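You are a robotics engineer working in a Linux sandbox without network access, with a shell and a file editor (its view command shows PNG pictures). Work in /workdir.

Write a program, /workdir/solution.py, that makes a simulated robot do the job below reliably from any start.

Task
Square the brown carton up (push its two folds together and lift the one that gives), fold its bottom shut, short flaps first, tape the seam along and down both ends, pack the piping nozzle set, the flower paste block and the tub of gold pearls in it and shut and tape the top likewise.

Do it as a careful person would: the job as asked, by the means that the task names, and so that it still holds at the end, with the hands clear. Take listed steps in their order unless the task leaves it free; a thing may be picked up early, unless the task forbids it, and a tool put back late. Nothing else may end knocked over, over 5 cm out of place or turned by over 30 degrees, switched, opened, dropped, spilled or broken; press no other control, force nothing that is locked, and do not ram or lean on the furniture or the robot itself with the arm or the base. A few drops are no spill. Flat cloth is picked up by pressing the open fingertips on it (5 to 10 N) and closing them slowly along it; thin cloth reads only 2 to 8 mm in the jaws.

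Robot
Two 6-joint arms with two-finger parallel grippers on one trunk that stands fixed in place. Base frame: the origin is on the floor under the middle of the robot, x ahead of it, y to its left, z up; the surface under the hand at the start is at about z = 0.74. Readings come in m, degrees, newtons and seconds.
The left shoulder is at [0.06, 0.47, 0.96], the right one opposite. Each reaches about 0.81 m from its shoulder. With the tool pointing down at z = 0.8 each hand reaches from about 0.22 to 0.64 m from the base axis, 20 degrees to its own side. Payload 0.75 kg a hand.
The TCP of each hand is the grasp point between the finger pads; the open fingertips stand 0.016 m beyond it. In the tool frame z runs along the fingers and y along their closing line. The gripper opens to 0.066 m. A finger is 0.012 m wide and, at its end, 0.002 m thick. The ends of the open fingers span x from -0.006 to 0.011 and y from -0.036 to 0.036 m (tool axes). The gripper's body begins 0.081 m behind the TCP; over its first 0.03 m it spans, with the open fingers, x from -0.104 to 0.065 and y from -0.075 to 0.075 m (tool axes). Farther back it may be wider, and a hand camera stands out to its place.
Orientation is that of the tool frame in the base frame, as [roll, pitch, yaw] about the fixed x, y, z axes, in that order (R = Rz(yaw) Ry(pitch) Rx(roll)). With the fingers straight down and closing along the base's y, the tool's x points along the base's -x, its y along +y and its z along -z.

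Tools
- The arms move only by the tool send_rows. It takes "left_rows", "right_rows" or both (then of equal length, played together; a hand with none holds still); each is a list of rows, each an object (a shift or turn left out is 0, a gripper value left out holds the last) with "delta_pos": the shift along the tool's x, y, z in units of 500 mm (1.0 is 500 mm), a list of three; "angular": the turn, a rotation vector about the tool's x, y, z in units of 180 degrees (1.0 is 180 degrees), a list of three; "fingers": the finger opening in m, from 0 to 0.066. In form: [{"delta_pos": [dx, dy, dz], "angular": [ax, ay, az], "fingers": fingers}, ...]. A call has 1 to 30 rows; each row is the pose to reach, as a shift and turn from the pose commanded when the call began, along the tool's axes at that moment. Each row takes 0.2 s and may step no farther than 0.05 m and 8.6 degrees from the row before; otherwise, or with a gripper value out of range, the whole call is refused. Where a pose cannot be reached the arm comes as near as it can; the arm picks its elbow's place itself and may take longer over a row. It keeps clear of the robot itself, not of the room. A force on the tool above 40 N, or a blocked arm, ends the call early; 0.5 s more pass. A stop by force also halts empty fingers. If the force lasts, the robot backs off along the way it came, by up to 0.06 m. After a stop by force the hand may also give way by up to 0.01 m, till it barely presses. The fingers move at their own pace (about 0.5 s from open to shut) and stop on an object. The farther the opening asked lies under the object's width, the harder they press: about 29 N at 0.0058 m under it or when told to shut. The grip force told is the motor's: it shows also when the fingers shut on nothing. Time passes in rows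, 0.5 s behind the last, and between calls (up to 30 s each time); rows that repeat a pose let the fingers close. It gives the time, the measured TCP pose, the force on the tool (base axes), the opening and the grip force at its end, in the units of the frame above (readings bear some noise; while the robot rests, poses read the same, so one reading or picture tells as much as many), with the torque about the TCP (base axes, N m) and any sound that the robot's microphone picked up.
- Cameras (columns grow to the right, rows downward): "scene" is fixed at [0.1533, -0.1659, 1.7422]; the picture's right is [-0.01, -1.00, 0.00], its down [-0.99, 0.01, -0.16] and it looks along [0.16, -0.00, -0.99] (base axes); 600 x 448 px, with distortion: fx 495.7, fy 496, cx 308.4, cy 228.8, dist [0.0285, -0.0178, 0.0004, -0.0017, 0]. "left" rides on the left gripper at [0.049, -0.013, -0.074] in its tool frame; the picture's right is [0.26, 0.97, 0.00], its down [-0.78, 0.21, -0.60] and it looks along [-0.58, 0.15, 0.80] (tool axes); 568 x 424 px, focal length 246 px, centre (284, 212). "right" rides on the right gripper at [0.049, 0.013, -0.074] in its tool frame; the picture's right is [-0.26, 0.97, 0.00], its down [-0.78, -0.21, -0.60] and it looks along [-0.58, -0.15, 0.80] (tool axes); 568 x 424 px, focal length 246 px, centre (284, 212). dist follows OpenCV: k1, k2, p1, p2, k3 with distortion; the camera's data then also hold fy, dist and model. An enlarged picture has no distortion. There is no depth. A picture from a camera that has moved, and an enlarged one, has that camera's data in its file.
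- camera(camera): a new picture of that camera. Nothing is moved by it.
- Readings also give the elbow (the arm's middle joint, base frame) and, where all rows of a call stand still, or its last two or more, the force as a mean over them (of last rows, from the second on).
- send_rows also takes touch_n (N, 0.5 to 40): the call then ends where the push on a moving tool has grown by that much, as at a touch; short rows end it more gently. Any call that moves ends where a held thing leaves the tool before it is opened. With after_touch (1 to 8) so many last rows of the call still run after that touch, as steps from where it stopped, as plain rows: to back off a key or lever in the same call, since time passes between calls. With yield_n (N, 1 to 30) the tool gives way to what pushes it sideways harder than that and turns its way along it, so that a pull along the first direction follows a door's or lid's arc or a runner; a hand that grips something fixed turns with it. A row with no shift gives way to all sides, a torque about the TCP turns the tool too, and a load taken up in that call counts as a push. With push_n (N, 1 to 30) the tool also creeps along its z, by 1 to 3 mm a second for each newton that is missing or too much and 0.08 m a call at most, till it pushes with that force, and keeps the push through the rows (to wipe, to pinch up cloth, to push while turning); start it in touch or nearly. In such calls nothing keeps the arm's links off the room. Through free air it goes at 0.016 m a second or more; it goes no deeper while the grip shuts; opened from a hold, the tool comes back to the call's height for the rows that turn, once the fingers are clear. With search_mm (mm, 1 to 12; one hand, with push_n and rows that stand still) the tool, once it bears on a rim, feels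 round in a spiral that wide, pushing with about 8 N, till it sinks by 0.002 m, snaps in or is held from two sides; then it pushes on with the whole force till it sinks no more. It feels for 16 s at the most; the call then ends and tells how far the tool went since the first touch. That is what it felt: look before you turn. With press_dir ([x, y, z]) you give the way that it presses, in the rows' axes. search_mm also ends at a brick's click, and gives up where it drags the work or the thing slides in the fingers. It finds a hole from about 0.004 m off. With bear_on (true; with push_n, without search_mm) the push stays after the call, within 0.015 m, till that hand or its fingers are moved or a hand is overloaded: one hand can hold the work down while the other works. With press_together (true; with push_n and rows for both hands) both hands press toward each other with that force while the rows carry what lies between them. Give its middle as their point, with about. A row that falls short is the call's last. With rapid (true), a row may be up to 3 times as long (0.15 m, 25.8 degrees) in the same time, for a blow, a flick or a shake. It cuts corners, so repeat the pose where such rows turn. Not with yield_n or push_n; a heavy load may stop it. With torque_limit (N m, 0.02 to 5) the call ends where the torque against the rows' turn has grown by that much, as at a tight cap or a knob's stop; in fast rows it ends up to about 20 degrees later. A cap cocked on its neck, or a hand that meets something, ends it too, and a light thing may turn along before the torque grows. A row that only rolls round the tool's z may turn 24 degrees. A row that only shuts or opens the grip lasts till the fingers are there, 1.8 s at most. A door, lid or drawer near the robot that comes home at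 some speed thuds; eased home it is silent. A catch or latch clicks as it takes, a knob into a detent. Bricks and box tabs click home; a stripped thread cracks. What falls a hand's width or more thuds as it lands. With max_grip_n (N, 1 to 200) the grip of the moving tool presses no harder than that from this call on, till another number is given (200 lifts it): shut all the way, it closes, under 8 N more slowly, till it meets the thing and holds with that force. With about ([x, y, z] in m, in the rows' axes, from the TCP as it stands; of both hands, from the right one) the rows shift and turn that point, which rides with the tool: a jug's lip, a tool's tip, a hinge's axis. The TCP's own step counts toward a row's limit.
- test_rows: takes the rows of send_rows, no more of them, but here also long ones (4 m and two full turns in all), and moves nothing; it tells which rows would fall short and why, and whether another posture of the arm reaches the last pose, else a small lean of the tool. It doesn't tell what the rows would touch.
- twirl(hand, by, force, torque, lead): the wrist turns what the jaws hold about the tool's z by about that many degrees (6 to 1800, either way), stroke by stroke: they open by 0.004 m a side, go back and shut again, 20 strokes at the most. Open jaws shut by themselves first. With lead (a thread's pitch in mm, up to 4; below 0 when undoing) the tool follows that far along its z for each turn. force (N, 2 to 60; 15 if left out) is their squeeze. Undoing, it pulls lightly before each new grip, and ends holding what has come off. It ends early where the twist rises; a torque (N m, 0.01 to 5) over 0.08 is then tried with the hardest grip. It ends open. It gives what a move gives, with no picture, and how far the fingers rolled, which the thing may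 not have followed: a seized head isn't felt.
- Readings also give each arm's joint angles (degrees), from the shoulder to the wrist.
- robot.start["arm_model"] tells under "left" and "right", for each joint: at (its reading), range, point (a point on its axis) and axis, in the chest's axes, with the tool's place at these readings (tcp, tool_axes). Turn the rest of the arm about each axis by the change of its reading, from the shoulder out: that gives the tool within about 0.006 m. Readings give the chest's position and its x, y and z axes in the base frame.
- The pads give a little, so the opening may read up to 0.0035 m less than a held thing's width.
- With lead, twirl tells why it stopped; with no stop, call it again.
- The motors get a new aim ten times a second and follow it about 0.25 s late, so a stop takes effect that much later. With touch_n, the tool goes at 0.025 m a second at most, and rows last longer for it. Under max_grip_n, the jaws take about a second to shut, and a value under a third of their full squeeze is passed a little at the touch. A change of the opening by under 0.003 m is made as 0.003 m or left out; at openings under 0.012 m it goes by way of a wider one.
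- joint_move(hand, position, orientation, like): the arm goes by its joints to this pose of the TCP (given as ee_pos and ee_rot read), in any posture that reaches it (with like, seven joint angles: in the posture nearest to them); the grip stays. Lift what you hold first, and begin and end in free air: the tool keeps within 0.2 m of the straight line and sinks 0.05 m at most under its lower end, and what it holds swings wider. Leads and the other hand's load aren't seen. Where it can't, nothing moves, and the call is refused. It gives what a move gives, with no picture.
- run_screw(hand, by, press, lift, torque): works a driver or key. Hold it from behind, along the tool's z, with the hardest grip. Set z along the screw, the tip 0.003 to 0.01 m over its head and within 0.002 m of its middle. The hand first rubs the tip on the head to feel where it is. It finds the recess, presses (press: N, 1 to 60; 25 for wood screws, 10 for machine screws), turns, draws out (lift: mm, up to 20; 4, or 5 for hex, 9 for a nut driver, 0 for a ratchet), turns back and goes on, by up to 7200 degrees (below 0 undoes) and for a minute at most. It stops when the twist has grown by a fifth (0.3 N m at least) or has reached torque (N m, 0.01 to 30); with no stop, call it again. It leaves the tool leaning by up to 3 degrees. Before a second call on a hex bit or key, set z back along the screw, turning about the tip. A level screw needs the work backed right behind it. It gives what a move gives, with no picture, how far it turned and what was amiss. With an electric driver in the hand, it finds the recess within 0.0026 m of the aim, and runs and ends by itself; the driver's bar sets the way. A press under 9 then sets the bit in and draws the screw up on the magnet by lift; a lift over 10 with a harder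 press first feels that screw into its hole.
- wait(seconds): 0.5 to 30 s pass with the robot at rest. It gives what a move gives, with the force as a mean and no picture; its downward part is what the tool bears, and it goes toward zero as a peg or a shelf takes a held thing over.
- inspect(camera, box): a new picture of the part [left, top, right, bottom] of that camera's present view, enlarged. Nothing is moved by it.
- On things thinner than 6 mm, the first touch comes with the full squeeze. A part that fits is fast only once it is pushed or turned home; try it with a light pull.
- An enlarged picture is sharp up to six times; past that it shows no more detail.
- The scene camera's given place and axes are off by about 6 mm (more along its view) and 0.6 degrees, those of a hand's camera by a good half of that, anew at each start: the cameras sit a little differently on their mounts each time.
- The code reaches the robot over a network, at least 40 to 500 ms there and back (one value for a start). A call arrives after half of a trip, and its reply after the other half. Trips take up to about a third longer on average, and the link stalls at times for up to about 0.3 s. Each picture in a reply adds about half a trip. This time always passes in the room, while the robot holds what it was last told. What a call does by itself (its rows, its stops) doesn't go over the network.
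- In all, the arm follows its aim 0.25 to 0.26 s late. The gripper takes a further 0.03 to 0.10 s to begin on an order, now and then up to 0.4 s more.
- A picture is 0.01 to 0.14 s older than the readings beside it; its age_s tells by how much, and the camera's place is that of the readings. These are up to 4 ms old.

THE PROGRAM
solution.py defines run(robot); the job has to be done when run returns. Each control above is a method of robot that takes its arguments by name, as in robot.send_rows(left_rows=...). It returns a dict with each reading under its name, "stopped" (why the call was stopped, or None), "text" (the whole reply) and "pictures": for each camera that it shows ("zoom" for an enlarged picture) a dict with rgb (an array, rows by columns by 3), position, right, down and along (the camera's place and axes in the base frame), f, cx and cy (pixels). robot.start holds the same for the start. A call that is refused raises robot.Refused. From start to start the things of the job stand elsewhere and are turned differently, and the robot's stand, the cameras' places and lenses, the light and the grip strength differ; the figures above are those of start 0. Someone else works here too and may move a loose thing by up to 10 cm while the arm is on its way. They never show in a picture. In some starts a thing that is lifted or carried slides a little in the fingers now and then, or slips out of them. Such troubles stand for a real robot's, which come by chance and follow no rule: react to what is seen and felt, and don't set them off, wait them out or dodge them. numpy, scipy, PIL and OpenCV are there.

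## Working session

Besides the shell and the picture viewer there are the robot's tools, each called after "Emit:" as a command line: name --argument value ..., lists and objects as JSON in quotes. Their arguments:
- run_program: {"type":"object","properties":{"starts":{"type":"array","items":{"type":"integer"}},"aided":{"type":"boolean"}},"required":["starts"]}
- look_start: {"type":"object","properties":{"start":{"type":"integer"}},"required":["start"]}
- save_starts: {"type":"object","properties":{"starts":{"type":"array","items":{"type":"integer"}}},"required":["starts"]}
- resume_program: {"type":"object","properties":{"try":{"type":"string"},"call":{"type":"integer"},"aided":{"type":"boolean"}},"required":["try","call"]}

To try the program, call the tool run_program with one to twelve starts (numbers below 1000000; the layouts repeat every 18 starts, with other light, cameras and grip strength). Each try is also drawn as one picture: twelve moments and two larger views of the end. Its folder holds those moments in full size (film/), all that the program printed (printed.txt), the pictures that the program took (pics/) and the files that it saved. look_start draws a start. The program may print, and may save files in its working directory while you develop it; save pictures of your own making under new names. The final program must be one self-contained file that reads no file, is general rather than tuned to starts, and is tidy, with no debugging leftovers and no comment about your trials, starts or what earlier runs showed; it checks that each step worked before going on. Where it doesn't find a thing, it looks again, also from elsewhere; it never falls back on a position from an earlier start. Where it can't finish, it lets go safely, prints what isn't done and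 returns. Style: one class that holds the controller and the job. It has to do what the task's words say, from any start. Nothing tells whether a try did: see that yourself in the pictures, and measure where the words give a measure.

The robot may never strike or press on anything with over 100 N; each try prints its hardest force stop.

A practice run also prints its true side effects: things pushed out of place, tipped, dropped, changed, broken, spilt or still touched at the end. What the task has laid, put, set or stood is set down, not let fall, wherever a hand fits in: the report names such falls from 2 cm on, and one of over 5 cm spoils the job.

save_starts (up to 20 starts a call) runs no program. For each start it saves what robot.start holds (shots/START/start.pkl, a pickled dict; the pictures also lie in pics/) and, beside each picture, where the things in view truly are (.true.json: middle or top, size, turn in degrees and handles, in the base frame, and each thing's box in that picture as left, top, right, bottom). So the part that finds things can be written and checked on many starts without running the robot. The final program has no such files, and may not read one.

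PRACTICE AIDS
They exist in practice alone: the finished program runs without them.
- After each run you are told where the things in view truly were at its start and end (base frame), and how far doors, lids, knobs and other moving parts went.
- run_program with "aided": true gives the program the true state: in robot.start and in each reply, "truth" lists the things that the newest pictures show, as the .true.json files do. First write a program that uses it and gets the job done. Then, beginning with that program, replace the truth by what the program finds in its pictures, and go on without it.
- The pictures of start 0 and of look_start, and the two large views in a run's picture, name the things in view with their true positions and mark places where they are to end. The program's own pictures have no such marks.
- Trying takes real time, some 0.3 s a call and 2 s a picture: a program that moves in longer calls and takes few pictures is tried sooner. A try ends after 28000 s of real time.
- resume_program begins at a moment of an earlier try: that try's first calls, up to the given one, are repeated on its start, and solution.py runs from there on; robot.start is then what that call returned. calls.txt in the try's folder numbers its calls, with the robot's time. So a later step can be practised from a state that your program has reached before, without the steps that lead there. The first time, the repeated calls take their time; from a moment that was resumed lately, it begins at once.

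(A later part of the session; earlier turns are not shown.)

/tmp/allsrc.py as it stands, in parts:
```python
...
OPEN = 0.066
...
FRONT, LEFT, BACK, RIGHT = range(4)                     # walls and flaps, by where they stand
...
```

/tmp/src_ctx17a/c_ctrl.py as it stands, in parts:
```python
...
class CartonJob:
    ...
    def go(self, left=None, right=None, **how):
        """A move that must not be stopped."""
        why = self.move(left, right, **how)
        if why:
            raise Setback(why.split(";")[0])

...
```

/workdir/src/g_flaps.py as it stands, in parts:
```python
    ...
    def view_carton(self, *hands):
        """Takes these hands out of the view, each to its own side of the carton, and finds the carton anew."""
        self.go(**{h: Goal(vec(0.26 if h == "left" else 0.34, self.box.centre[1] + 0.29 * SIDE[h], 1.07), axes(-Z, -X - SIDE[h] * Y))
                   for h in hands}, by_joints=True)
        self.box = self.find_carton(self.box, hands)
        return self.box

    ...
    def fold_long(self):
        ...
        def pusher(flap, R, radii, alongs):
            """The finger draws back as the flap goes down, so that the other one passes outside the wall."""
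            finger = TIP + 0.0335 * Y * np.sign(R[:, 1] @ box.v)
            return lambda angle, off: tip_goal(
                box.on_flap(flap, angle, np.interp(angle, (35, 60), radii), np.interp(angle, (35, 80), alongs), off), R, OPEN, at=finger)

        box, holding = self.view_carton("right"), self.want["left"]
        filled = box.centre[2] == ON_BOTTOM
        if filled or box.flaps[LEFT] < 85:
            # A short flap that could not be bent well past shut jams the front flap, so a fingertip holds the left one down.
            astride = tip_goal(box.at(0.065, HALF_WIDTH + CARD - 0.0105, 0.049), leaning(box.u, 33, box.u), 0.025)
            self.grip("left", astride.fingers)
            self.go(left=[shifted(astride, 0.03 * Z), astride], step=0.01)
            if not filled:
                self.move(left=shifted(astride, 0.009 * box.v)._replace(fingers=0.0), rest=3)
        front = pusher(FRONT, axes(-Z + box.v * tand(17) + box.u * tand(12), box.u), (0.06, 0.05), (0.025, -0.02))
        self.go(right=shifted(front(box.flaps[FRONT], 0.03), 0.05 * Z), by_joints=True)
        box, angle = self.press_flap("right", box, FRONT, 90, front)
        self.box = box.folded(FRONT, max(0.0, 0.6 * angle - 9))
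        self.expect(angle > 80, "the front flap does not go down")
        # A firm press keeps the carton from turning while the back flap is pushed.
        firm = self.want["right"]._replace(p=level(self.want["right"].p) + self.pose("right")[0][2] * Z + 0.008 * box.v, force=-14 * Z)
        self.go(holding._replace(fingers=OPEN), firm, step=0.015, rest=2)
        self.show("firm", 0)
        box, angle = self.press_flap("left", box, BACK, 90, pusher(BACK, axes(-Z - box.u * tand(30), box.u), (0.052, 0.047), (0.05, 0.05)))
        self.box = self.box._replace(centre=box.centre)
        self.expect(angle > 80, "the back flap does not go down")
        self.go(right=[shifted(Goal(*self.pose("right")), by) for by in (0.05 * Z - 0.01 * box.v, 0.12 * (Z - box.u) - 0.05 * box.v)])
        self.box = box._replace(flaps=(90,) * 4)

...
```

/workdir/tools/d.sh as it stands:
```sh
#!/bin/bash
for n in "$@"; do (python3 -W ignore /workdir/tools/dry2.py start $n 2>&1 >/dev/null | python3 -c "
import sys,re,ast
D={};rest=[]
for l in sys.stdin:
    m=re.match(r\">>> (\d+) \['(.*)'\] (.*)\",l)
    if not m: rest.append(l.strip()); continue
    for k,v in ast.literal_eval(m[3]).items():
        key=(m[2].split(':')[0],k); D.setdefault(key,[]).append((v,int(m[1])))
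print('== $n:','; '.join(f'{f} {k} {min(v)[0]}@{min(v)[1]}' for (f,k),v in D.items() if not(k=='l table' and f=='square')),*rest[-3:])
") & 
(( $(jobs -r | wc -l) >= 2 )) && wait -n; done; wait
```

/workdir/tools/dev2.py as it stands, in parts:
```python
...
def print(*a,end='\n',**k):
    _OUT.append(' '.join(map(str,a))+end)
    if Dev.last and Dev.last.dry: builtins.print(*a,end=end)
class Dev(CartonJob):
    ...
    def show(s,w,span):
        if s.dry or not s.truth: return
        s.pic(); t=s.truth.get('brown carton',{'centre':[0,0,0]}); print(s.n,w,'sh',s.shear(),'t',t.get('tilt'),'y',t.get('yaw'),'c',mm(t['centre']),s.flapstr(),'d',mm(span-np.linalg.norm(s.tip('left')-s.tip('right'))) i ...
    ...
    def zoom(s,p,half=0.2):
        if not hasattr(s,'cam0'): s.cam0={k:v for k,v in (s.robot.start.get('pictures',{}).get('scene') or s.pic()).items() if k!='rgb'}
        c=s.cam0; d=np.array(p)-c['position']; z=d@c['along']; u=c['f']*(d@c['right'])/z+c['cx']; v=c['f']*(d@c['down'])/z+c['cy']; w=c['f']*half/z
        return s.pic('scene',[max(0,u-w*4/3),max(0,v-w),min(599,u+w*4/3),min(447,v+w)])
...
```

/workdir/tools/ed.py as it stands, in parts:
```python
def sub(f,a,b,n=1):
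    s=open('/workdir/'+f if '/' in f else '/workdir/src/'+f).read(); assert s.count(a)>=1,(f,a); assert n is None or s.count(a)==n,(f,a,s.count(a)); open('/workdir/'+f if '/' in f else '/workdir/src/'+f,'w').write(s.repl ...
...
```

```bash
cd /workdir; for r in runs/07[45]_start*; do echo -n "$(basename $r) "; python3 - "$r" <<'E'
import sys,re
t=open(sys.argv[1]+'/out.txt').read()
seqs=re.findall(r'((?:-?\d+/r\d+/d-?\d+/l\d+ )+)',t)
ends=[s.split()[-1] for s in seqs]
lb=re.findall(r'LB(\d+)',t); rb=re.findall(r'RB(\d+)',t)
print(' '.join(ends[:6]), 'LB',lb[1:4],'RB',rb[:2])
E
done
```

```text
074_start108 154/r47/d8/l6 155/r44/d2/l9 92/r51/d-1/l11 93/r48/d-1/l18 142/r44/d8/l25 147/r45/d1/l30 LB ['22', '82', '82'] RB ['92', '92']
074_start138 142/r44/d10/l21 151/r43/d1/l9 38/r55/d-19/l20 39/r55/d-20/l31 45/r53/d-16/l34 90/r48/d-7/l9 LB ['22', '79', '79'] RB ['92', '92']
074_start202 151/r43/d2/l15 155/r47/d1/l10 93/r49/d-4/l11 92/r51/d-0/l6 141/r45/d9/l22 143/r48/d1/l28 LB ['22', '84', '84'] RB ['93', '93']
074_start203 152/r45/d5/l13 153/r44/d2/l9 91/r49/d-3/l12 89/r48/d-0/l9 141/r44/d11/l23 147/r44/d2/l24 LB ['22', '86', '86'] RB ['91', '91']
074_start204 154/r43/d4/l11 154/r44/d1/l9 90/r48/d-5/l10 91/r52/d0/l8 LB ['22', '84', '84'] RB ['89', '90']
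074_start205 158/r47/d6/l20 151/r45/d2/l12 69/r55/d-8/l45 91/r50/d-5/l10 89/r48/d-1/l12 141/r44/d11/l25 LB ['22', '89', '88'] RB ['88', '88']
074_start206 159/r47/d2/l13 155/r44/d0/l9 93/r48/d-5/l10 89/r50/d-0/l9 145/r43/d5/l22 143/r47/d0/l28 LB ['22', '88', '88'] RB ['95', '95']
074_start207 135/r47/d13/l23 154/r45/d1/l11 93/r49/d-3/l13 89/r47/d-1/l21 137/r46/d9/l22 147/r45/d1/l31 LB ['21', '81', '81'] RB ['91', '91']
074_start208 157/r44/d3/l25 153/r45/d2/l10 90/r52/d-1/l14 95/r52/d-1/l10 LB ['22', '90', '90'] RB ['90', '90']
074_start209 154/r46/d4/l16 152/r44/d1/l10 92/r49/d-3/l14 90/r51/d-0/l7 140/r44/d7/l22 146/r45/d1/l23 LB ['21', '86', '85'] RB ['90', '90']
074_start210 156/r47/d4/l12 153/r44/d2/l8 91/r49/d-1/l15 93/r53/d-0/l14 140/r44/d8/l23 142/r47/d1/l29 LB ['22', '86', '86'] RB ['93', '93']
074_start31 145/r46/d9/l25 152/r45/d1/l10 92/r47/d-7/l5 92/r55/d0/l12 136/r45/d9/l26 148/r45/d1/l26 LB ['22', '83', '83'] RB ['88', '90']
075_start207  LB ['90'] RB []
```

```bash
cd /workdir; python3 - <<'E'
exec(open('/workdir/tools/ed.py').read())
sub('g_flaps.py','if filled or box.flaps[LEFT] < 85:','if filled or box.flaps[LEFT] < 85 or box.flaps[FRONT] > 0:')
sub('g_flaps.py','''force=-14 * Z)
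        self.go(holding._replace(fingers=OPEN), firm, step=0.015, rest=2)
''','''force=-14 * Z)
        self.go([self.want["left"]._replace(fingers=OPEN), holding._replace(fingers=OPEN)], [firm, firm], step=0.015, rest=2)
''')
E
sed -n 60,141p src/c_ctrl.py
cat > x/poke.py <<'E'
class Weak(Dev):
    def press_flap(s,hand,box,flap,end,finger):
        r=Dev.press_flap(s,hand,box,flap,130 if flap==LEFT else end,finger)
        print('|',flap); s.show('pressed',0)
        if flap==FRONT and not s.dry: s.zoom(box.centre)
        return r
    def tape_seam(s): s.view_carton('right')
def run(robot):
    b=Weak(robot,STATE); b.job(last=2)
E
```

```text
    def opening(self, hand):
        return self.now[hand + "_opening"]

    def command(self, hand, goal, q, drag):
        """The pose to ask for so that the soft arm comes to rest at the goal and exerts its force."""
        weight, centre = self.load[hand]
        wrench = np.r_[goal.force + weight * Z, np.cross(goal.R @ goal.at, goal.force) + np.cross(goal.R @ centre, weight * Z)]
        load, own = jacobian(hand, q).T @ wrench, own_weight(hand, q)
        torque = load + SAG * own + (FRICTION + LOAD_FRICTION * np.abs(load + own)) * drag
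        return forward(hand, q + torque / STIFFNESS + self.trim[hand] - self.errors[hand][:6])[:2]

    def plan(self, paths, step, turn, by_joints):
        """Cuts the hands' paths into rows of equal number: (leg, {hand: (goal, joints)})."""
        here = {h: (self.want[h], self.model[h]) for h in paths}
        rows = []
        for leg in range(max(map(len, paths.values()))):
            ends = {h: path[min(leg, len(path) - 1)] for h, path in paths.items()}
            ways, count = {}, 1
            for h, end in ends.items():
                start, q = here[h]
                ways[h] = (start, q, turn_between(start.R, end.R), inverse(h, end.p, end.R))
                count = max(count, np.linalg.norm(end.p - start.p) / step, np.degrees(np.linalg.norm(ways[h][2])) / turn,
                            np.linalg.norm(end.force - start.force) / 2.5,
                            np.degrees(np.abs(ways[h][3] - q).max()) / turn if by_joints else 0)
            count = int(np.ceil(count - 1e-6))
            for k in np.arange(1, count + 1) / count:
                for h, end in ends.items():
                    start, q0, rotation, q1 = ways[h]
                    if by_joints:
                        q = q0 + (q1 - q0) * k
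                        p, R = forward(h, q)[:2]
                    else:
                        p, R = start.p + (end.p - start.p) * k, start.R @ Rotation.from_rotvec(rotation * k).as_matrix()
                        q = inverse(h, p, R, here[h][1])
                    here[h] = (end._replace(p=p, R=R, force=start.force + (end.force - start.force) * k), q)
                rows.append((leg, dict(here)))
        return rows

    def play(self, rows, options):
        """Sends planned rows. Returns the leg on which the robot stopped and why, or None."""
        hands, last, queue = list(rows[0][1]), dict(self.sent), []
        for leg, row in rows:
            aims = {}
            for h, (goal, q) in row.items():
                self.drag[h] = np.clip(self.drag[h] + (q - self.model[h]) / 0.004, -1, 1)
                self.want[h], self.model[h] = goal, q
                aims[h] = self.command(h, goal, q, self.drag[h])
            turns = {h: turn_between(last[h][1], aims[h][1]) for h in hands}
            parts = int(max(max(np.linalg.norm(aims[h][0] - last[h][0]) / 0.0495,
                                np.degrees(np.linalg.norm(turns[h])) / 8.5) for h in hands)) + 1
            for k in np.arange(1, parts + 1) / parts:
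                queue.append((leg, {h: (last[h][0] + (aims[h][0] - last[h][0]) * k,
                                        last[h][1] @ Rotation.from_rotvec(turns[h] * k).as_matrix(),
                                        row[h][0].fingers) for h in hands}))
            last.update(aims)
        self.slack -= set(hands)
        for first in range(0, len(queue), 30):
            batch, arguments = queue[first:first + 30], dict(options)
            for h in hands:
                p0, R0 = self.sent[h]
                arguments[h + "_rows"] = [
                    {"delta_pos": (R0.T @ (p - p0) / 0.5).tolist(), "angular": (turn_between(R0, R) / np.pi).tolist(),
                     **({} if fingers is None else {"fingers": float(fingers)})} for p, R, fingers in (r[h] for _, r in batch)]
                self.sent[h] = batch[-1][1][h][:2]
            why = self.call("send_rows", **arguments)["stopped"]
            if why:
                leg = min(batch, key=lambda r: sum(np.linalg.norm(r[1][h][0] - self.read_pose(h)[0]) for h in hands))[0]
                self.take_stop(hands)
                return leg, why
        return None

    def take_stop(self, moving):
        """After a stop the robot holds both hands about where they are."""
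        self.astray = set(HANDS)
        for h in HANDS:
            self.sent[h] = self.read_pose(h)
            if h in moving:
                self.want[h], self.model[h] = Goal(*self.pose(h), at=self.want[h].at), self.joints(h)
            else:
                self.slack.add(h)
```

```bash
cd /workdir; python3 - <<'E'
exec(open('/workdir/tools/ed.py').read())
sub('g_flaps.py','''        self.go([self.want["left"]._replace(fingers=OPEN), holding._replace(fingers=OPEN)], [firm, firm], step=0.015, rest=2)
''','''        self.go(holding._replace(fingers=OPEN), firm, step=0.015, rest=2)
''')
E
python3 tools/mk2.py x/poke.py; time tools/d.sh 0 12 16 9
```

```text
== 0: stand_up l plate 10@82; fold_short arms 17@135
== 12: pick l plate 9@19; grip l plate 9@20; stand_up l plate 10@82; fold_short arms 17@135
== 16:  t=s.truth[{GUN:'red tape gun',LEAFLET:'carton leaflet'}.get(n,n)]; c=vec(*t['centre']) ~~~~~~~^^^^^^^^^^^^^^^^^^^^^^^^^^^^^^^^^^^^^^^^^^^^^^^^^^^^^^^^ KeyError: 'carton leaflet'
== 9: stand_up l plate 10@82; fold_short arms 17@135
real	0m14.975s
user	0m13.897s
sys	0m1.825s
```

Emit:
run_program --starts '[214,138,207,218]' --aided true

```text
start 214: the program ran to its end; ended at 433 s after 239 calls; force stops 0; side effects: kit carton back bottom is still touched; kit carton front bottom is still touched; picture: runs/077_start214/film.png
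truly, at the start (base frame, m): piping nozzle set middle [0.307, 0.209, 0.76], turned 14.0 degrees; brown carton inside top [0.376, -0.039, 0.818], turned -143.0 degrees; flower paste block middle [0.42, 0.137, 0.757], turned 74.0 degrees; tub of gold pearls middle [0.502, 0.13, 0.772], turned -94.0 degrees; brown carton back wall middle [0.283, -0.165, 0.751], turned to 178.0 degrees (shut 90.0, open 0.0); brown carton back bottom flap middle [0.229, -0.094, 0.751], turned to 0.0 degrees (shut 90.0, open 0.0); brown carton back top flap middle [0.336, -0.236, 0.751], turned to 0.0 degrees (shut 90.0, open 0.0); brown carton left wall middle [0.427, -0.057, 0.748], turned to 2.0 degrees (shut 90.0, open 0.0); brown carton front bottom flap middle [0.349, -0.004, 0.742], turned to 0.0 degrees (shut 90.0, open 0.0); brown carton front top flap middle [0.456, -0.146, 0.742], turned to 0.0 degrees (shut 90.0, open 0.0); brown carton left bottom flap middle [0.376, 0.011, 0.748], turned to 0.0 degrees (shut 90.0, open 0.0); brown carton left top flap middle [0.478, -0.125, 0.748], turned to 0.0 degrees (shut 90.0, open 0.0); carton leaflet middle [0.68, -0.126, 0.873], turned -98.0 degrees; red tape gun middle [0.404, -0.427, 0.769], turned 1.0 degrees
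truly, at the end (base frame, m): brown carton middle [0.318, -0.212, 0.866], turned -28.0 degrees; piping nozzle set middle [0.419, 0.348, 0.76], turned 89.0 degrees; brown carton inside top [0.354, -0.144, 0.911], turned -28.0 degrees; flower paste block middle [0.511, 0.341, 0.757], turned 88.0 degrees; tub of gold pearls middle [0.502, 0.248, 0.772], turned -95.0 degrees; brown carton left bottom flap middle [0.291, -0.109, 0.913], turned to 90.0 degrees (shut 90.0, open 0.0); brown carton left wall middle [0.257, -0.093, 0.866], turned to 92.4 degrees (shut 90.0, open 0.0); brown carton back bottom flap middle [0.367, -0.107, 0.917], turned to 90.3 degrees (shut 90.0, open 0.0); brown carton front bottom flap middle [0.336, -0.178, 0.917], turned to 90.3 degrees (shut 90.0, open 0.0); brown carton back wall middle [0.384, -0.073, 0.866], turned to 87.6 degrees (shut 90.0, open 0.0); brown carton right bottom flap middle [0.411, -0.176, 0.913], turned to 90.9 degrees (shut 90.0, open 0.0); brown carton left top flap middle [0.257, -0.093, 0.781], turned to -0.0 degrees (shut 90.0, open 0.0); brown carton back top flap middle [0.384, -0.074, 0.778], turned to 0.2 degrees (shut 90.0, open 0.0); brown carton right wall middle [0.446, -0.193, 0.866], turned to 92.4 degrees (shut 90.0, open 0.0); brown carton front top flap middle [0.318, -0.213, 0.778], turned to -1.0 degrees (shut 90.0, open 0.0); brown carton right top flap middle [0.446, -0.193, 0.782], turned to 0.0 degrees (shut 90.0, open 0.0)
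truly, parts that move: brown carton back wall turns from 90 (shut) to 0 (open) degrees: 178 at the start, 45 to 178 on the way, 87.6 at the end; brown carton back bottom flap turns from 90 (shut) to 0 (open) degrees: 0 at the start, -18.9 to 90.3 on the way, 90.3 at the end; brown carton back top flap turns from 90 (shut) to 0 (open) degrees: 0 at the start, -1 to 1.5 on the way, 0.2 at the end; brown carton left wall turns from 90 (shut) to 0 (open) degrees: 2 at the start, 2 to 135 on the way, 92.4 at the end; brown carton front bottom flap turns from 90 (shut) to 0 (open) degrees: 0 at the start, -3.6 to 90.4 on the way, 90.3 at the end; brown carton front top flap turns from 90 (shut) to 0 (open) degrees: 0 at the start, -2 to 5.3 on the way, -1 at the end; brown carton left bottom flap turns from 90 (shut) to 0 (open) degrees: 0 at the start, -0.1 to 128.4 on the way, 90 at the end; brown carton left top flap turns from 90 (shut) to 0 (open) degrees: 0 at the start, 0 to 0 on the way, -0 at the end

start 138: the program ran to its end; ended at 647 s after 303 calls; force stops 0; side effects: kit gun was pushed out of place; picture: runs/077_start138/film.png
truly, at the start (base frame, m): brown carton middle [0.346, -0.027, 0.742], turned -103.0 degrees; piping nozzle set middle [0.243, 0.197, 0.76], turned -85.0 degrees; brown carton inside top [0.302, -0.017, 0.818], turned -103.0 degrees; flower paste block middle [0.334, 0.194, 0.757], turned -75.0 degrees; tub of gold pearls middle [0.435, 0.198, 0.772], turned -106.0 degrees; brown carton back wall middle [0.312, -0.173, 0.751], turned to 178.0 degrees (shut 90.0, open 0.0); brown carton back top flap middle [0.398, -0.193, 0.751], turned to 0.0 degrees (shut 90.0, open 0.0); brown carton back bottom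 flap middle [0.225, -0.153, 0.751], turned to 0.0 degrees (shut 90.0, open 0.0); brown carton left wall middle [0.352, 0.002, 0.748], turned to 2.0 degrees (shut 90.0, open 0.0); brown carton front top flap middle [0.432, -0.047, 0.742], turned to 0.0 degrees (shut 90.0, open 0.0); brown carton left top flap middle [0.435, -0.017, 0.748], turned to 0.0 degrees (shut 90.0, open 0.0); brown carton front bottom flap middle [0.259, -0.007, 0.742], turned to 0.0 degrees (shut 90.0, open 0.0); brown carton left bottom flap middle [0.27, 0.021, 0.748], turned to 0.0 degrees (shut 90.0, open 0.0); carton leaflet middle [0.63, -0.135, 0.873], turned -91.0 degrees; red tape gun middle [0.349, -0.373, 0.769], turned 22.0 degrees
truly, at the end (base frame, m): brown carton middle [0.283, 0.222, 0.866], turned -2.0 degrees; flower paste block middle [0.521, 0.346, 0.757], turned -90.0 degrees; tub of gold pearls middle [0.512, 0.254, 0.772], turned -99.0 degrees; brown carton front bottom flap middle [0.283, 0.225, 0.955], turned to 4.3 degrees (shut 90.0, open 0.0); brown carton left bottom flap middle [0.21, 0.301, 0.932], turned to 59.8 degrees (shut 90.0, open 0.0); brown carton right bottom flap middle [0.353, 0.296, 0.911], turned to 93.3 degrees (shut 90.0, open 0.0); brown carton back bottom flap middle [0.285, 0.382, 0.955], turned to -9.8 degrees (shut 90.0, open 0.0); brown carton left wall middle [0.177, 0.302, 0.866], turned to 90.6 degrees (shut 90.0, open 0.0); brown carton right wall middle [0.391, 0.296, 0.866], turned to 90.6 degrees (shut 90.0, open 0.0); brown carton back wall middle [0.285, 0.376, 0.866], turned to 89.4 degrees (shut 90.0, open 0.0); brown carton front top flap middle [0.283, 0.222, 0.778], turned to -0.7 degrees (shut 90.0, open 0.0); red tape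 gun middle [0.436, -0.443, 0.769], turned 30.0 degrees; brown carton left top flap middle [0.177, 0.302, 0.782], turned to 0.1 degrees (shut 90.0, open 0.0); brown carton back top flap middle [0.285, 0.375, 0.778], turned to 0.5 degrees (shut 90.0, open 0.0)
truly, parts that move: brown carton back wall turns from 90 (shut) to 0 (open) degrees: 178 at the start, 45 to 178 on the way, 89.4 at the end; brown carton back top flap turns from 90 (shut) to 0 (open) degrees: 0 at the start, -1.1 to 10 on the way, 0.5 at the end; brown carton back bottom flap turns from 90 (shut) to 0 (open) degrees: 0 at the start, -26.5 to 0.3 on the way, -9.8 at the end; brown carton left wall turns from 90 (shut) to 0 (open) degrees: 2 at the start, 2 to 135 on the way, 90.6 at the end; brown carton front top flap turns from 90 (shut) to 0 (open) degrees: 0 at the start, -7.9 to 2.4 on the way, -0.7 at the end; brown carton left top flap turns from 90 (shut) to 0 (open) degrees: 0 at the start, 0 to 0.1 on the way, 0.1 at the end; brown carton front bottom flap turns from 90 (shut) to 0 (open) degrees: 0 at the start, -3.9 to 17.8 on the way, 4.3 at the end; brown carton left bottom flap turns from 90 (shut) to 0 (open) degrees: 0 at the start, 0 to 121.5 on the way, 59.8 at the end
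FAIL Setback('the carton is not seen') ['find_carton:2222', 'find_carton:1233', 'find:1222', 'expect:2295', 'expect:1098']

start 207: the program ran to its end; ended at 452 s after 245 calls; force stops 0; side effects: kit carton back bottom is still touched; kit carton front bottom is still touched; picture: runs/077_start207/film.png
truly, at the start (base frame, m): brown carton middle [0.395, -0.206, 0.742], turned -121.0 degrees; piping nozzle set middle [0.283, 0.085, 0.76], turned -71.0 degrees; brown carton inside top [0.356, -0.183, 0.818], turned -121.0 degrees; flower paste block middle [0.405, 0.045, 0.757], turned -61.0 degrees; tub of gold pearls middle [0.495, 0.05, 0.772], turned -99.0 degrees; brown carton back top flap middle [0.393, -0.38, 0.751], turned to 0.0 degrees (shut 90.0, open 0.0); brown carton back wall middle [0.317, -0.334, 0.751], turned to 178.0 degrees (shut 90.0, open 0.0); brown carton front top flap middle [0.471, -0.252, 0.742], turned to 0.0 degrees (shut 90.0, open 0.0); brown carton left top flap middle [0.483, -0.224, 0.748], turned to 0.0 degrees (shut 90.0, open 0.0); brown carton left wall middle [0.41, -0.18, 0.748], turned to 2.0 degrees (shut 90.0, open 0.0); brown carton back bottom flap middle [0.241, -0.288, 0.751], turned to 0.0 degrees (shut 90.0, open 0.0); brown carton front bottom flap middle [0.319, -0.16, 0.742], turned to 0.0 degrees (shut 90.0, open 0.0); brown carton left bottom flap middle [0.338, -0.136, 0.748], turned to 0.0 degrees (shut 90.0, open 0.0); red tape gun middle [0.393, -0.547, 0.769], turned 13.0 degrees; carton leaflet middle [0.701, -0.301, 0.873], turned -89.0 degrees
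truly, at the end (base frame, m): brown carton middle [0.324, -0.2, 0.866], turned -29.0 degrees; piping nozzle set middle [0.426, 0.34, 0.76], turned -91.0 degrees; brown carton inside top [0.362, -0.133, 0.911], turned -29.0 degrees; flower paste block middle [0.516, 0.338, 0.757], turned -90.0 degrees; tub of gold pearls middle [0.507, 0.246, 0.772], turned -100.0 degrees; brown carton left bottom flap middle [0.302, -0.099, 0.913], turned to 90.0 degrees (shut 90.0, open 0.0); brown carton left wall middle [0.269, -0.081, 0.866], turned to 89.9 degrees (shut 90.0, open 0.0); brown carton back bottom flap middle [0.381, -0.099, 0.917], turned to 89.4 degrees (shut 90.0, open 0.0); brown carton front bottom flap middle [0.343, -0.167, 0.917], turned to 90.3 degrees (shut 90.0, open 0.0); brown carton back wall middle [0.399, -0.066, 0.866], turned to 90.1 degrees (shut 90.0, open 0.0); brown carton right bottom flap middle [0.422, -0.167, 0.911], turned to 92.6 degrees (shut 90.0, open 0.0); brown carton left top flap middle [0.269, -0.081, 0.781], turned to -0.0 degrees (shut 90.0, open 0.0); brown carton back top flap middle [0.399, -0.066, 0.778], turned to 0.2 degrees (shut 90.0, open 0.0); brown carton right wall middle [0.455, -0.185, 0.866], turned to 89.9 degrees (shut 90.0, open 0.0); brown carton front top flap middle [0.325, -0.2, 0.778], turned to 0.9 degrees (shut 90.0, open 0.0); red tape gun middle [0.42, -0.546, 0.769], turned 13.0 degrees
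truly, parts that move: brown carton back top flap turns from 90 (shut) to 0 (open) degrees: 0 at the start, -1.1 to 2.5 on the way, 0.2 at the end; brown carton back wall turns from 90 (shut) to 0 (open) degrees: 178 at the start, 45 to 178 on the way, 90.1 at the end; brown carton front top flap turns from 90 (shut) to 0 (open) degrees: 0 at the start, -1.4 to 4.9 on the way, 0.9 at the end; brown carton left top flap turns from 90 (shut) to 0 (open) degrees: 0 at the start, 0 to 0 on the way, -0 at the end; brown carton left wall turns from 90 (shut) to 0 (open) degrees: 2 at the start, 2 to 135 on the way, 89.9 at the end; brown carton back bottom flap turns from 90 (shut) to 0 (open) degrees: 0 at the start, -21.3 to 90.3 on the way, 89.4 at the end; brown carton front bottom flap turns from 90 (shut) to 0 (open) degrees: 0 at the start, -3.2 to 90.4 on the way, 90.3 at the end; brown carton left bottom flap turns from 90 (shut) to 0 (open) degrees: 0 at the start, -0.4 to 128.8 on the way, 90 at the end

start 218: the program ran to its end; ended at 421 s after 232 calls; force stops 0; side effects: kit carton back bottom is still touched; kit carton front bottom is still touched; picture: runs/077_start218/film.png
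truly, at the start (base frame, m): brown carton middle [0.411, -0.183, 0.742], turned -121.0 degrees; piping nozzle set middle [0.297, 0.088, 0.76], turned -96.0 degrees; brown carton inside top [0.372, -0.161, 0.818], turned -121.0 degrees; flower paste block middle [0.41, 0.108, 0.757], turned 78.0 degrees; tub of gold pearls middle [0.509, 0.083, 0.772], turned -73.0 degrees; brown carton back wall middle [0.334, -0.312, 0.751], turned to 178.0 degrees (shut 90.0, open 0.0); brown carton back bottom flap middle [0.258, -0.267, 0.751], turned to 0.0 degrees (shut 90.0, open 0.0); brown carton back top flap middle [0.41, -0.358, 0.751], turned to 0.0 degrees (shut 90.0, open 0.0); brown carton front bottom flap middle [0.334, -0.138, 0.742], turned to 0.0 degrees (shut 90.0, open 0.0); brown carton left wall middle [0.426, -0.158, 0.748], turned to 2.0 degrees (shut 90.0, open 0.0); brown carton left bottom flap middle [0.353, -0.114, 0.748], turned to 0.0 degrees (shut 90.0, open 0.0); brown carton front top flap middle [0.487, -0.229, 0.742], turned to 0.0 degrees (shut 90.0, open 0.0); brown carton left top flap middle [0.499, -0.201, 0.748], turned to 0.0 degrees (shut 90.0, open 0.0); red tape gun middle [0.406, -0.515, 0.769], turned 4.0 degrees; carton leaflet middle [0.704, -0.187, 0.873], turned -99.0 degrees
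truly, at the end (base frame, m): brown carton middle [0.316, -0.202, 0.866], turned -34.0 degrees; piping nozzle set middle [0.421, 0.348, 0.76], turned -91.0 degrees; brown carton inside top [0.359, -0.139, 0.911], turned -34.0 degrees; flower paste block middle [0.511, 0.349, 0.757], turned 89.0 degrees; tub of gold pearls middle [0.504, 0.253, 0.772], turned -84.0 degrees; brown carton left bottom flap middle [0.301, -0.097, 0.913], turned to 90.0 degrees (shut 90.0, open 0.0); brown carton left wall middle [0.268, -0.076, 0.866], turned to 92.4 degrees (shut 90.0, open 0.0); brown carton back bottom flap middle [0.375, -0.103, 0.917], turned to 90.3 degrees (shut 90.0, open 0.0); brown carton front bottom flap middle [0.337, -0.171, 0.917], turned to 90.3 degrees (shut 90.0, open 0.0); brown carton back wall middle [0.397, -0.072, 0.866], turned to 87.6 degrees (shut 90.0, open 0.0); brown carton right bottom flap middle [0.412, -0.177, 0.912], turned to 91.9 degrees (shut 90.0, open 0.0); brown carton left top flap middle [0.268, -0.076, 0.781], turned to 0.0 degrees (shut 90.0, open 0.0); brown carton back top flap middle [0.397, -0.072, 0.778], turned to 1.2 degrees (shut 90.0, open 0.0); brown carton right wall middle [0.445, -0.197, 0.866], turned to 92.4 degrees (shut 90.0, open 0.0); brown carton front top flap middle [0.315, -0.203, 0.778], turned to -1.0 degrees (shut 90.0, open 0.0); red tape gun middle [0.427, -0.521, 0.769], turned 17.0 degrees
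truly, parts that move: brown carton back wall turns from 90 (shut) to 0 (open) degrees: 178 at the start, 45 to 178 on the way, 87.6 at the end; brown carton back bottom flap turns from 90 (shut) to 0 (open) degrees: 0 at the start, -24.6 to 90.3 on the way, 90.3 at the end; brown carton back top flap turns from 90 (shut) to 0 (open) degrees: 0 at the start, -0.8 to 2 on the way, 1.2 at the end; brown carton front bottom flap turns from 90 (shut) to 0 (open) degrees: 0 at the start, -4.7 to 90.4 on the way, 90.3 at the end; brown carton left wall turns from 90 (shut) to 0 (open) degrees: 2 at the start, 2 to 135 on the way, 92.4 at the end; brown carton left bottom flap turns from 90 (shut) to 0 (open) degrees: 0 at the start, 0 to 133.1 on the way, 90 at the end; brown carton front top flap turns from 90 (shut) to 0 (open) degrees: 0 at the start, -1.9 to 3.3 on the way, -1 at the end; brown carton left top flap turns from 90 (shut) to 0 (open) degrees: 0 at the start, 0 to 0 on the way, 0 at the end
```

```bash
cd /workdir; for s in 138 214; do echo == $s; sed -n '/MARK 1tube/,$p' runs/077_start$s/out.txt | cut -c1-260; done; grep tube runs/077_start218/out.txt
```

```text
== 138
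MARK 1tube 149 t312
vh0.83 160 box [330 -82] g47 err [-7  1  0] 0.3 sh89/87 [ 0  0 -5  0] s0.83 BB-7
MARK 2 160 t342
vh0.78 164 box [330 -76] g46 err [-6  7  0] 0.2 sh84/87 [ 0  0 -5  0] s0.78 BB-7
vh0.84 175 box [330 -77] g49 err [-6  4  0] 0.3 sh86/87 [ 0 22 -5  0] s0.84 BB-7 LB22
vh0.86 182 box [329 -80] g49 err [-8 -1  0] -0.6 sh89/87 [ 0 22 -5  0] s0.86 BB-7 LB22
20/r58/d0/l3 35/r60/d0/l2 48/r59/d0/l6 61/r59/d0/l11 76/r57/d0/l10 92/r53/d0/l6 105/r50/d0/l12 123/r49/d1/l10 126/r51/d4/l8 127/r49/d4/l10 132/r48/d3/l9 | 1
195 pressed sh 92.8 t 90 y -40.0 c [ 281 -133  866] BB-7 LB121 d  Le[ 5 -1  8] Re[-6  5 -2]
vh0.83 201 box [324 -78] g48 err [-8 -1  0] -2.0 sh90/87 [ 0 78 -5  0] s0.83 BB-7 LB73
vh0.68 212 box [ 325 -141] g44 err [-6  6 -1] 0.7 sh89/90 [ 0 78  0  0] s0.68 LB73
-4/r58/d0/l3 9/r59/d0/l7 14/r59/d0/l17 29/r60/d0/l17 45/r60/d-0/l14 58/r59/d-1/l11 73/r59/d-1/l7 90/r57/d-1/l4 105/r53/d-1/l6 121/r50/d-1/l8 134/r49/d1/l10 150/r45/d1/l10 154/r45/d1/l10 | 3
227 pressed sh 93.1 t 90 y -47.0 c [ 278 -204  866] LB73 RB151 d  Le[-5 -3 -4] Re[-6  8 -1]
vh0.72 233 box [ 328 -140] g44 err [-7  7 -2] 0.4 sh91/92 [ 0 78  0 92] s0.72 LB73 RB94
-1/r58/d0/l2 7/r58/d-7/l2 13/r58/d-14/l2 17/r58/d-19/l4 20/r59/d-23/l8 22/r58/d-26/l13 23/r58/d-28/l18 | 0
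245 pressed sh 90.6 t 90 y -45.0 c [ 310 -181  866] BT10 FB18 FT-6 LB78 RB94 d  Le[62 41 -1] Re[ 8 -8 14]
shut: the front flap does not go down
vh0.85 255 box [ 299 -140] g-263 err [-19   3   0] -0.5 sh80/88 [ 5 78  0 92] s0.85 BB-8 FB4 LB75 RB94
vh0.72 267 box [ 327 -136] g45 err [-6  8 -3] 0.6 sh91/92 [ 0 78  0 92] s0.72 BB-3 FB4 LB73 RB94
-1/r59/d-0/l1 8/r59/d-7/l1 13/r59/d-14/l1 17/r59/d-18/l5 19/r58/d-23/l9 22/r58/d-26/l14 | 0
278 pressed sh 91.0 t 90 y -45.0 c [ 307 -177  866] BT9 FB17 FT-8 LB76 RB94 d  Le[47 33  0] Re[ 6 -7 11]
shut: the front flap does not go down
vh0.11 vh0.25 shut: the carton is not seen
vh0.09 vh0.23 shut: the carton is not seen
FAIL Setback('the carton is not seen') ['find_carton:2222', 'find_carton:1233', 'find:1222', 'expect:2295', 'expect:1098']
== 214
MARK 1tube 127 t239
129 conf [0 0 0] 0.65 0.76
137 box [335 -80] g47 err [7 5 0] 0.6 sh87/87 [ 0  0 -5  0] s0.73 BB-5
MARK 2 137 t262
139 box [335 -80] g47 err [7 5 0] 0.7 sh86/87 [ 0  0 -5  0] s0.70 BB-5
141 conf [-3 -1  0] 0.66 0.83
149 box [336 -79] g49 err [7 5 0] 0.4 sh87/88 [ 0 22 -5  0] s0.75 BB-5 LB22
151 conf [-2  0  0] 0.62 0.69
vh0.85 158 box [336 -80] g49 err [4 0 0] -0.4 sh90/87 [ 0 22 -5  0] s0.85 BB-5 LB22
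20/r59/d0/l1 36/r60/d0/l2 48/r59/d0/l7 61/r58/d-1/l12 77/r56/d-1/l13 91/r53/d-1/l9 105/r50/d1/l15 116/r50/d3/l18 126/r50/d5/l19 130/r49/d6/l16 | 1
170 pressed sh 92.9 t 90 y -43.0 c [ 277 -130  866] BB-5 LB125 d  Le[-6 -9 11] Re[-7  8 -2]
174 box [331 -70] g49 err [5 4 0] 0.3 sh91/92 [ 0 77 -5  0] s0.74 BB-5 LB77
176 conf [ 1  1 -1] 0.64 0.53
184 box [ 339 -132] g46 err [8 6 0] 0.3 sh90/90 [ 0 77  0  0] s0.86 LB77
-2/r59/d0/l2 7/r59/d-0/l9 13/r59/d-0/l18 29/r62/d-0/l17 45/r62/d-0/l11 60/r61/d-1/l7 76/r59/d-1/l5 94/r55/d-1/l3 109/r52/d-1/l6 123/r50/d-1/l9 141/r46/d0/l8 150/r45/d2/l10 154/r45/d2/l10 | 3
199 pressed sh 92.8 t 90 y -45.0 c [ 286 -197  867] LB77 RB149 d  Le[ 0 -2 -5] Re[-6  8  0]
203 box [ 343 -134] g46 err [ 7  5 -2] -0.1 sh92/92 [ 0 77  0 91] s0.68 BB-3 LB77 RB91
-6/r58/d-3/l4 3/r60/d-8/l4 11/r58/d-14/l4 19/r56/d-15/l4 29/r56/d-14/l6 41/r55/d-12/l4 56/r56/d-3/l11 71/r52/d-2/l12 84/r50/d-3/l12 91/r50/d-2/l15 | 0
218 pressed sh 91.0 t 90 y -36.0 c [ 310 -199  866] BB-4 FB90 LB90 RB91 d  Le[5 3 0] Re[-8 12  5]
221 firm sh 89.1 t 90 y -27.0 c [ 321 -210  866] BB-4 FB90 LB90 RB91 d  Le[ 0 -1 -1] Re[-7  0  1]
-1/r53/d0/l1 9/r51/d0/l6 13/r51/d-0/l17 20/r51/d-1/l25 25/r51/d-1/l35 31/r50/d-0/l42 40/r49/d-0/l45 52/r47/d-0/l42 65/r47/d-0/l34 81/r48/d-0/l21 92/r47/d-0/l21 | 2
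233 pressed sh 89.2 t 90 y -27.0 c [ 321 -211  866] BB90 FB90 LB90 RB91 d  Le[17  1 13] Re[-8 -1  1]
236 box [ 359 -141] g62 err [ 7  5 -1] 0.2 sh90/90 [90 90 90 90] s1.00 BB90 FB90 LB90 RB91
MARK 2shut 237 t432
239 box [ 357 -138] g63 err [6 5 0] 0.7 sh92/92 [90 90 90 90] s1.00 BB90 FB90 LB90 RB91
MARK 3 239 t433
81 tube [ 408. -183.   59.    2.] err [-3. -0.  0.  3.] s1.00
123 tube [331. -37.  90.  93.] err [ 1.  2. -1. 94.] s0.92
MARK 1tube 123 t230
```

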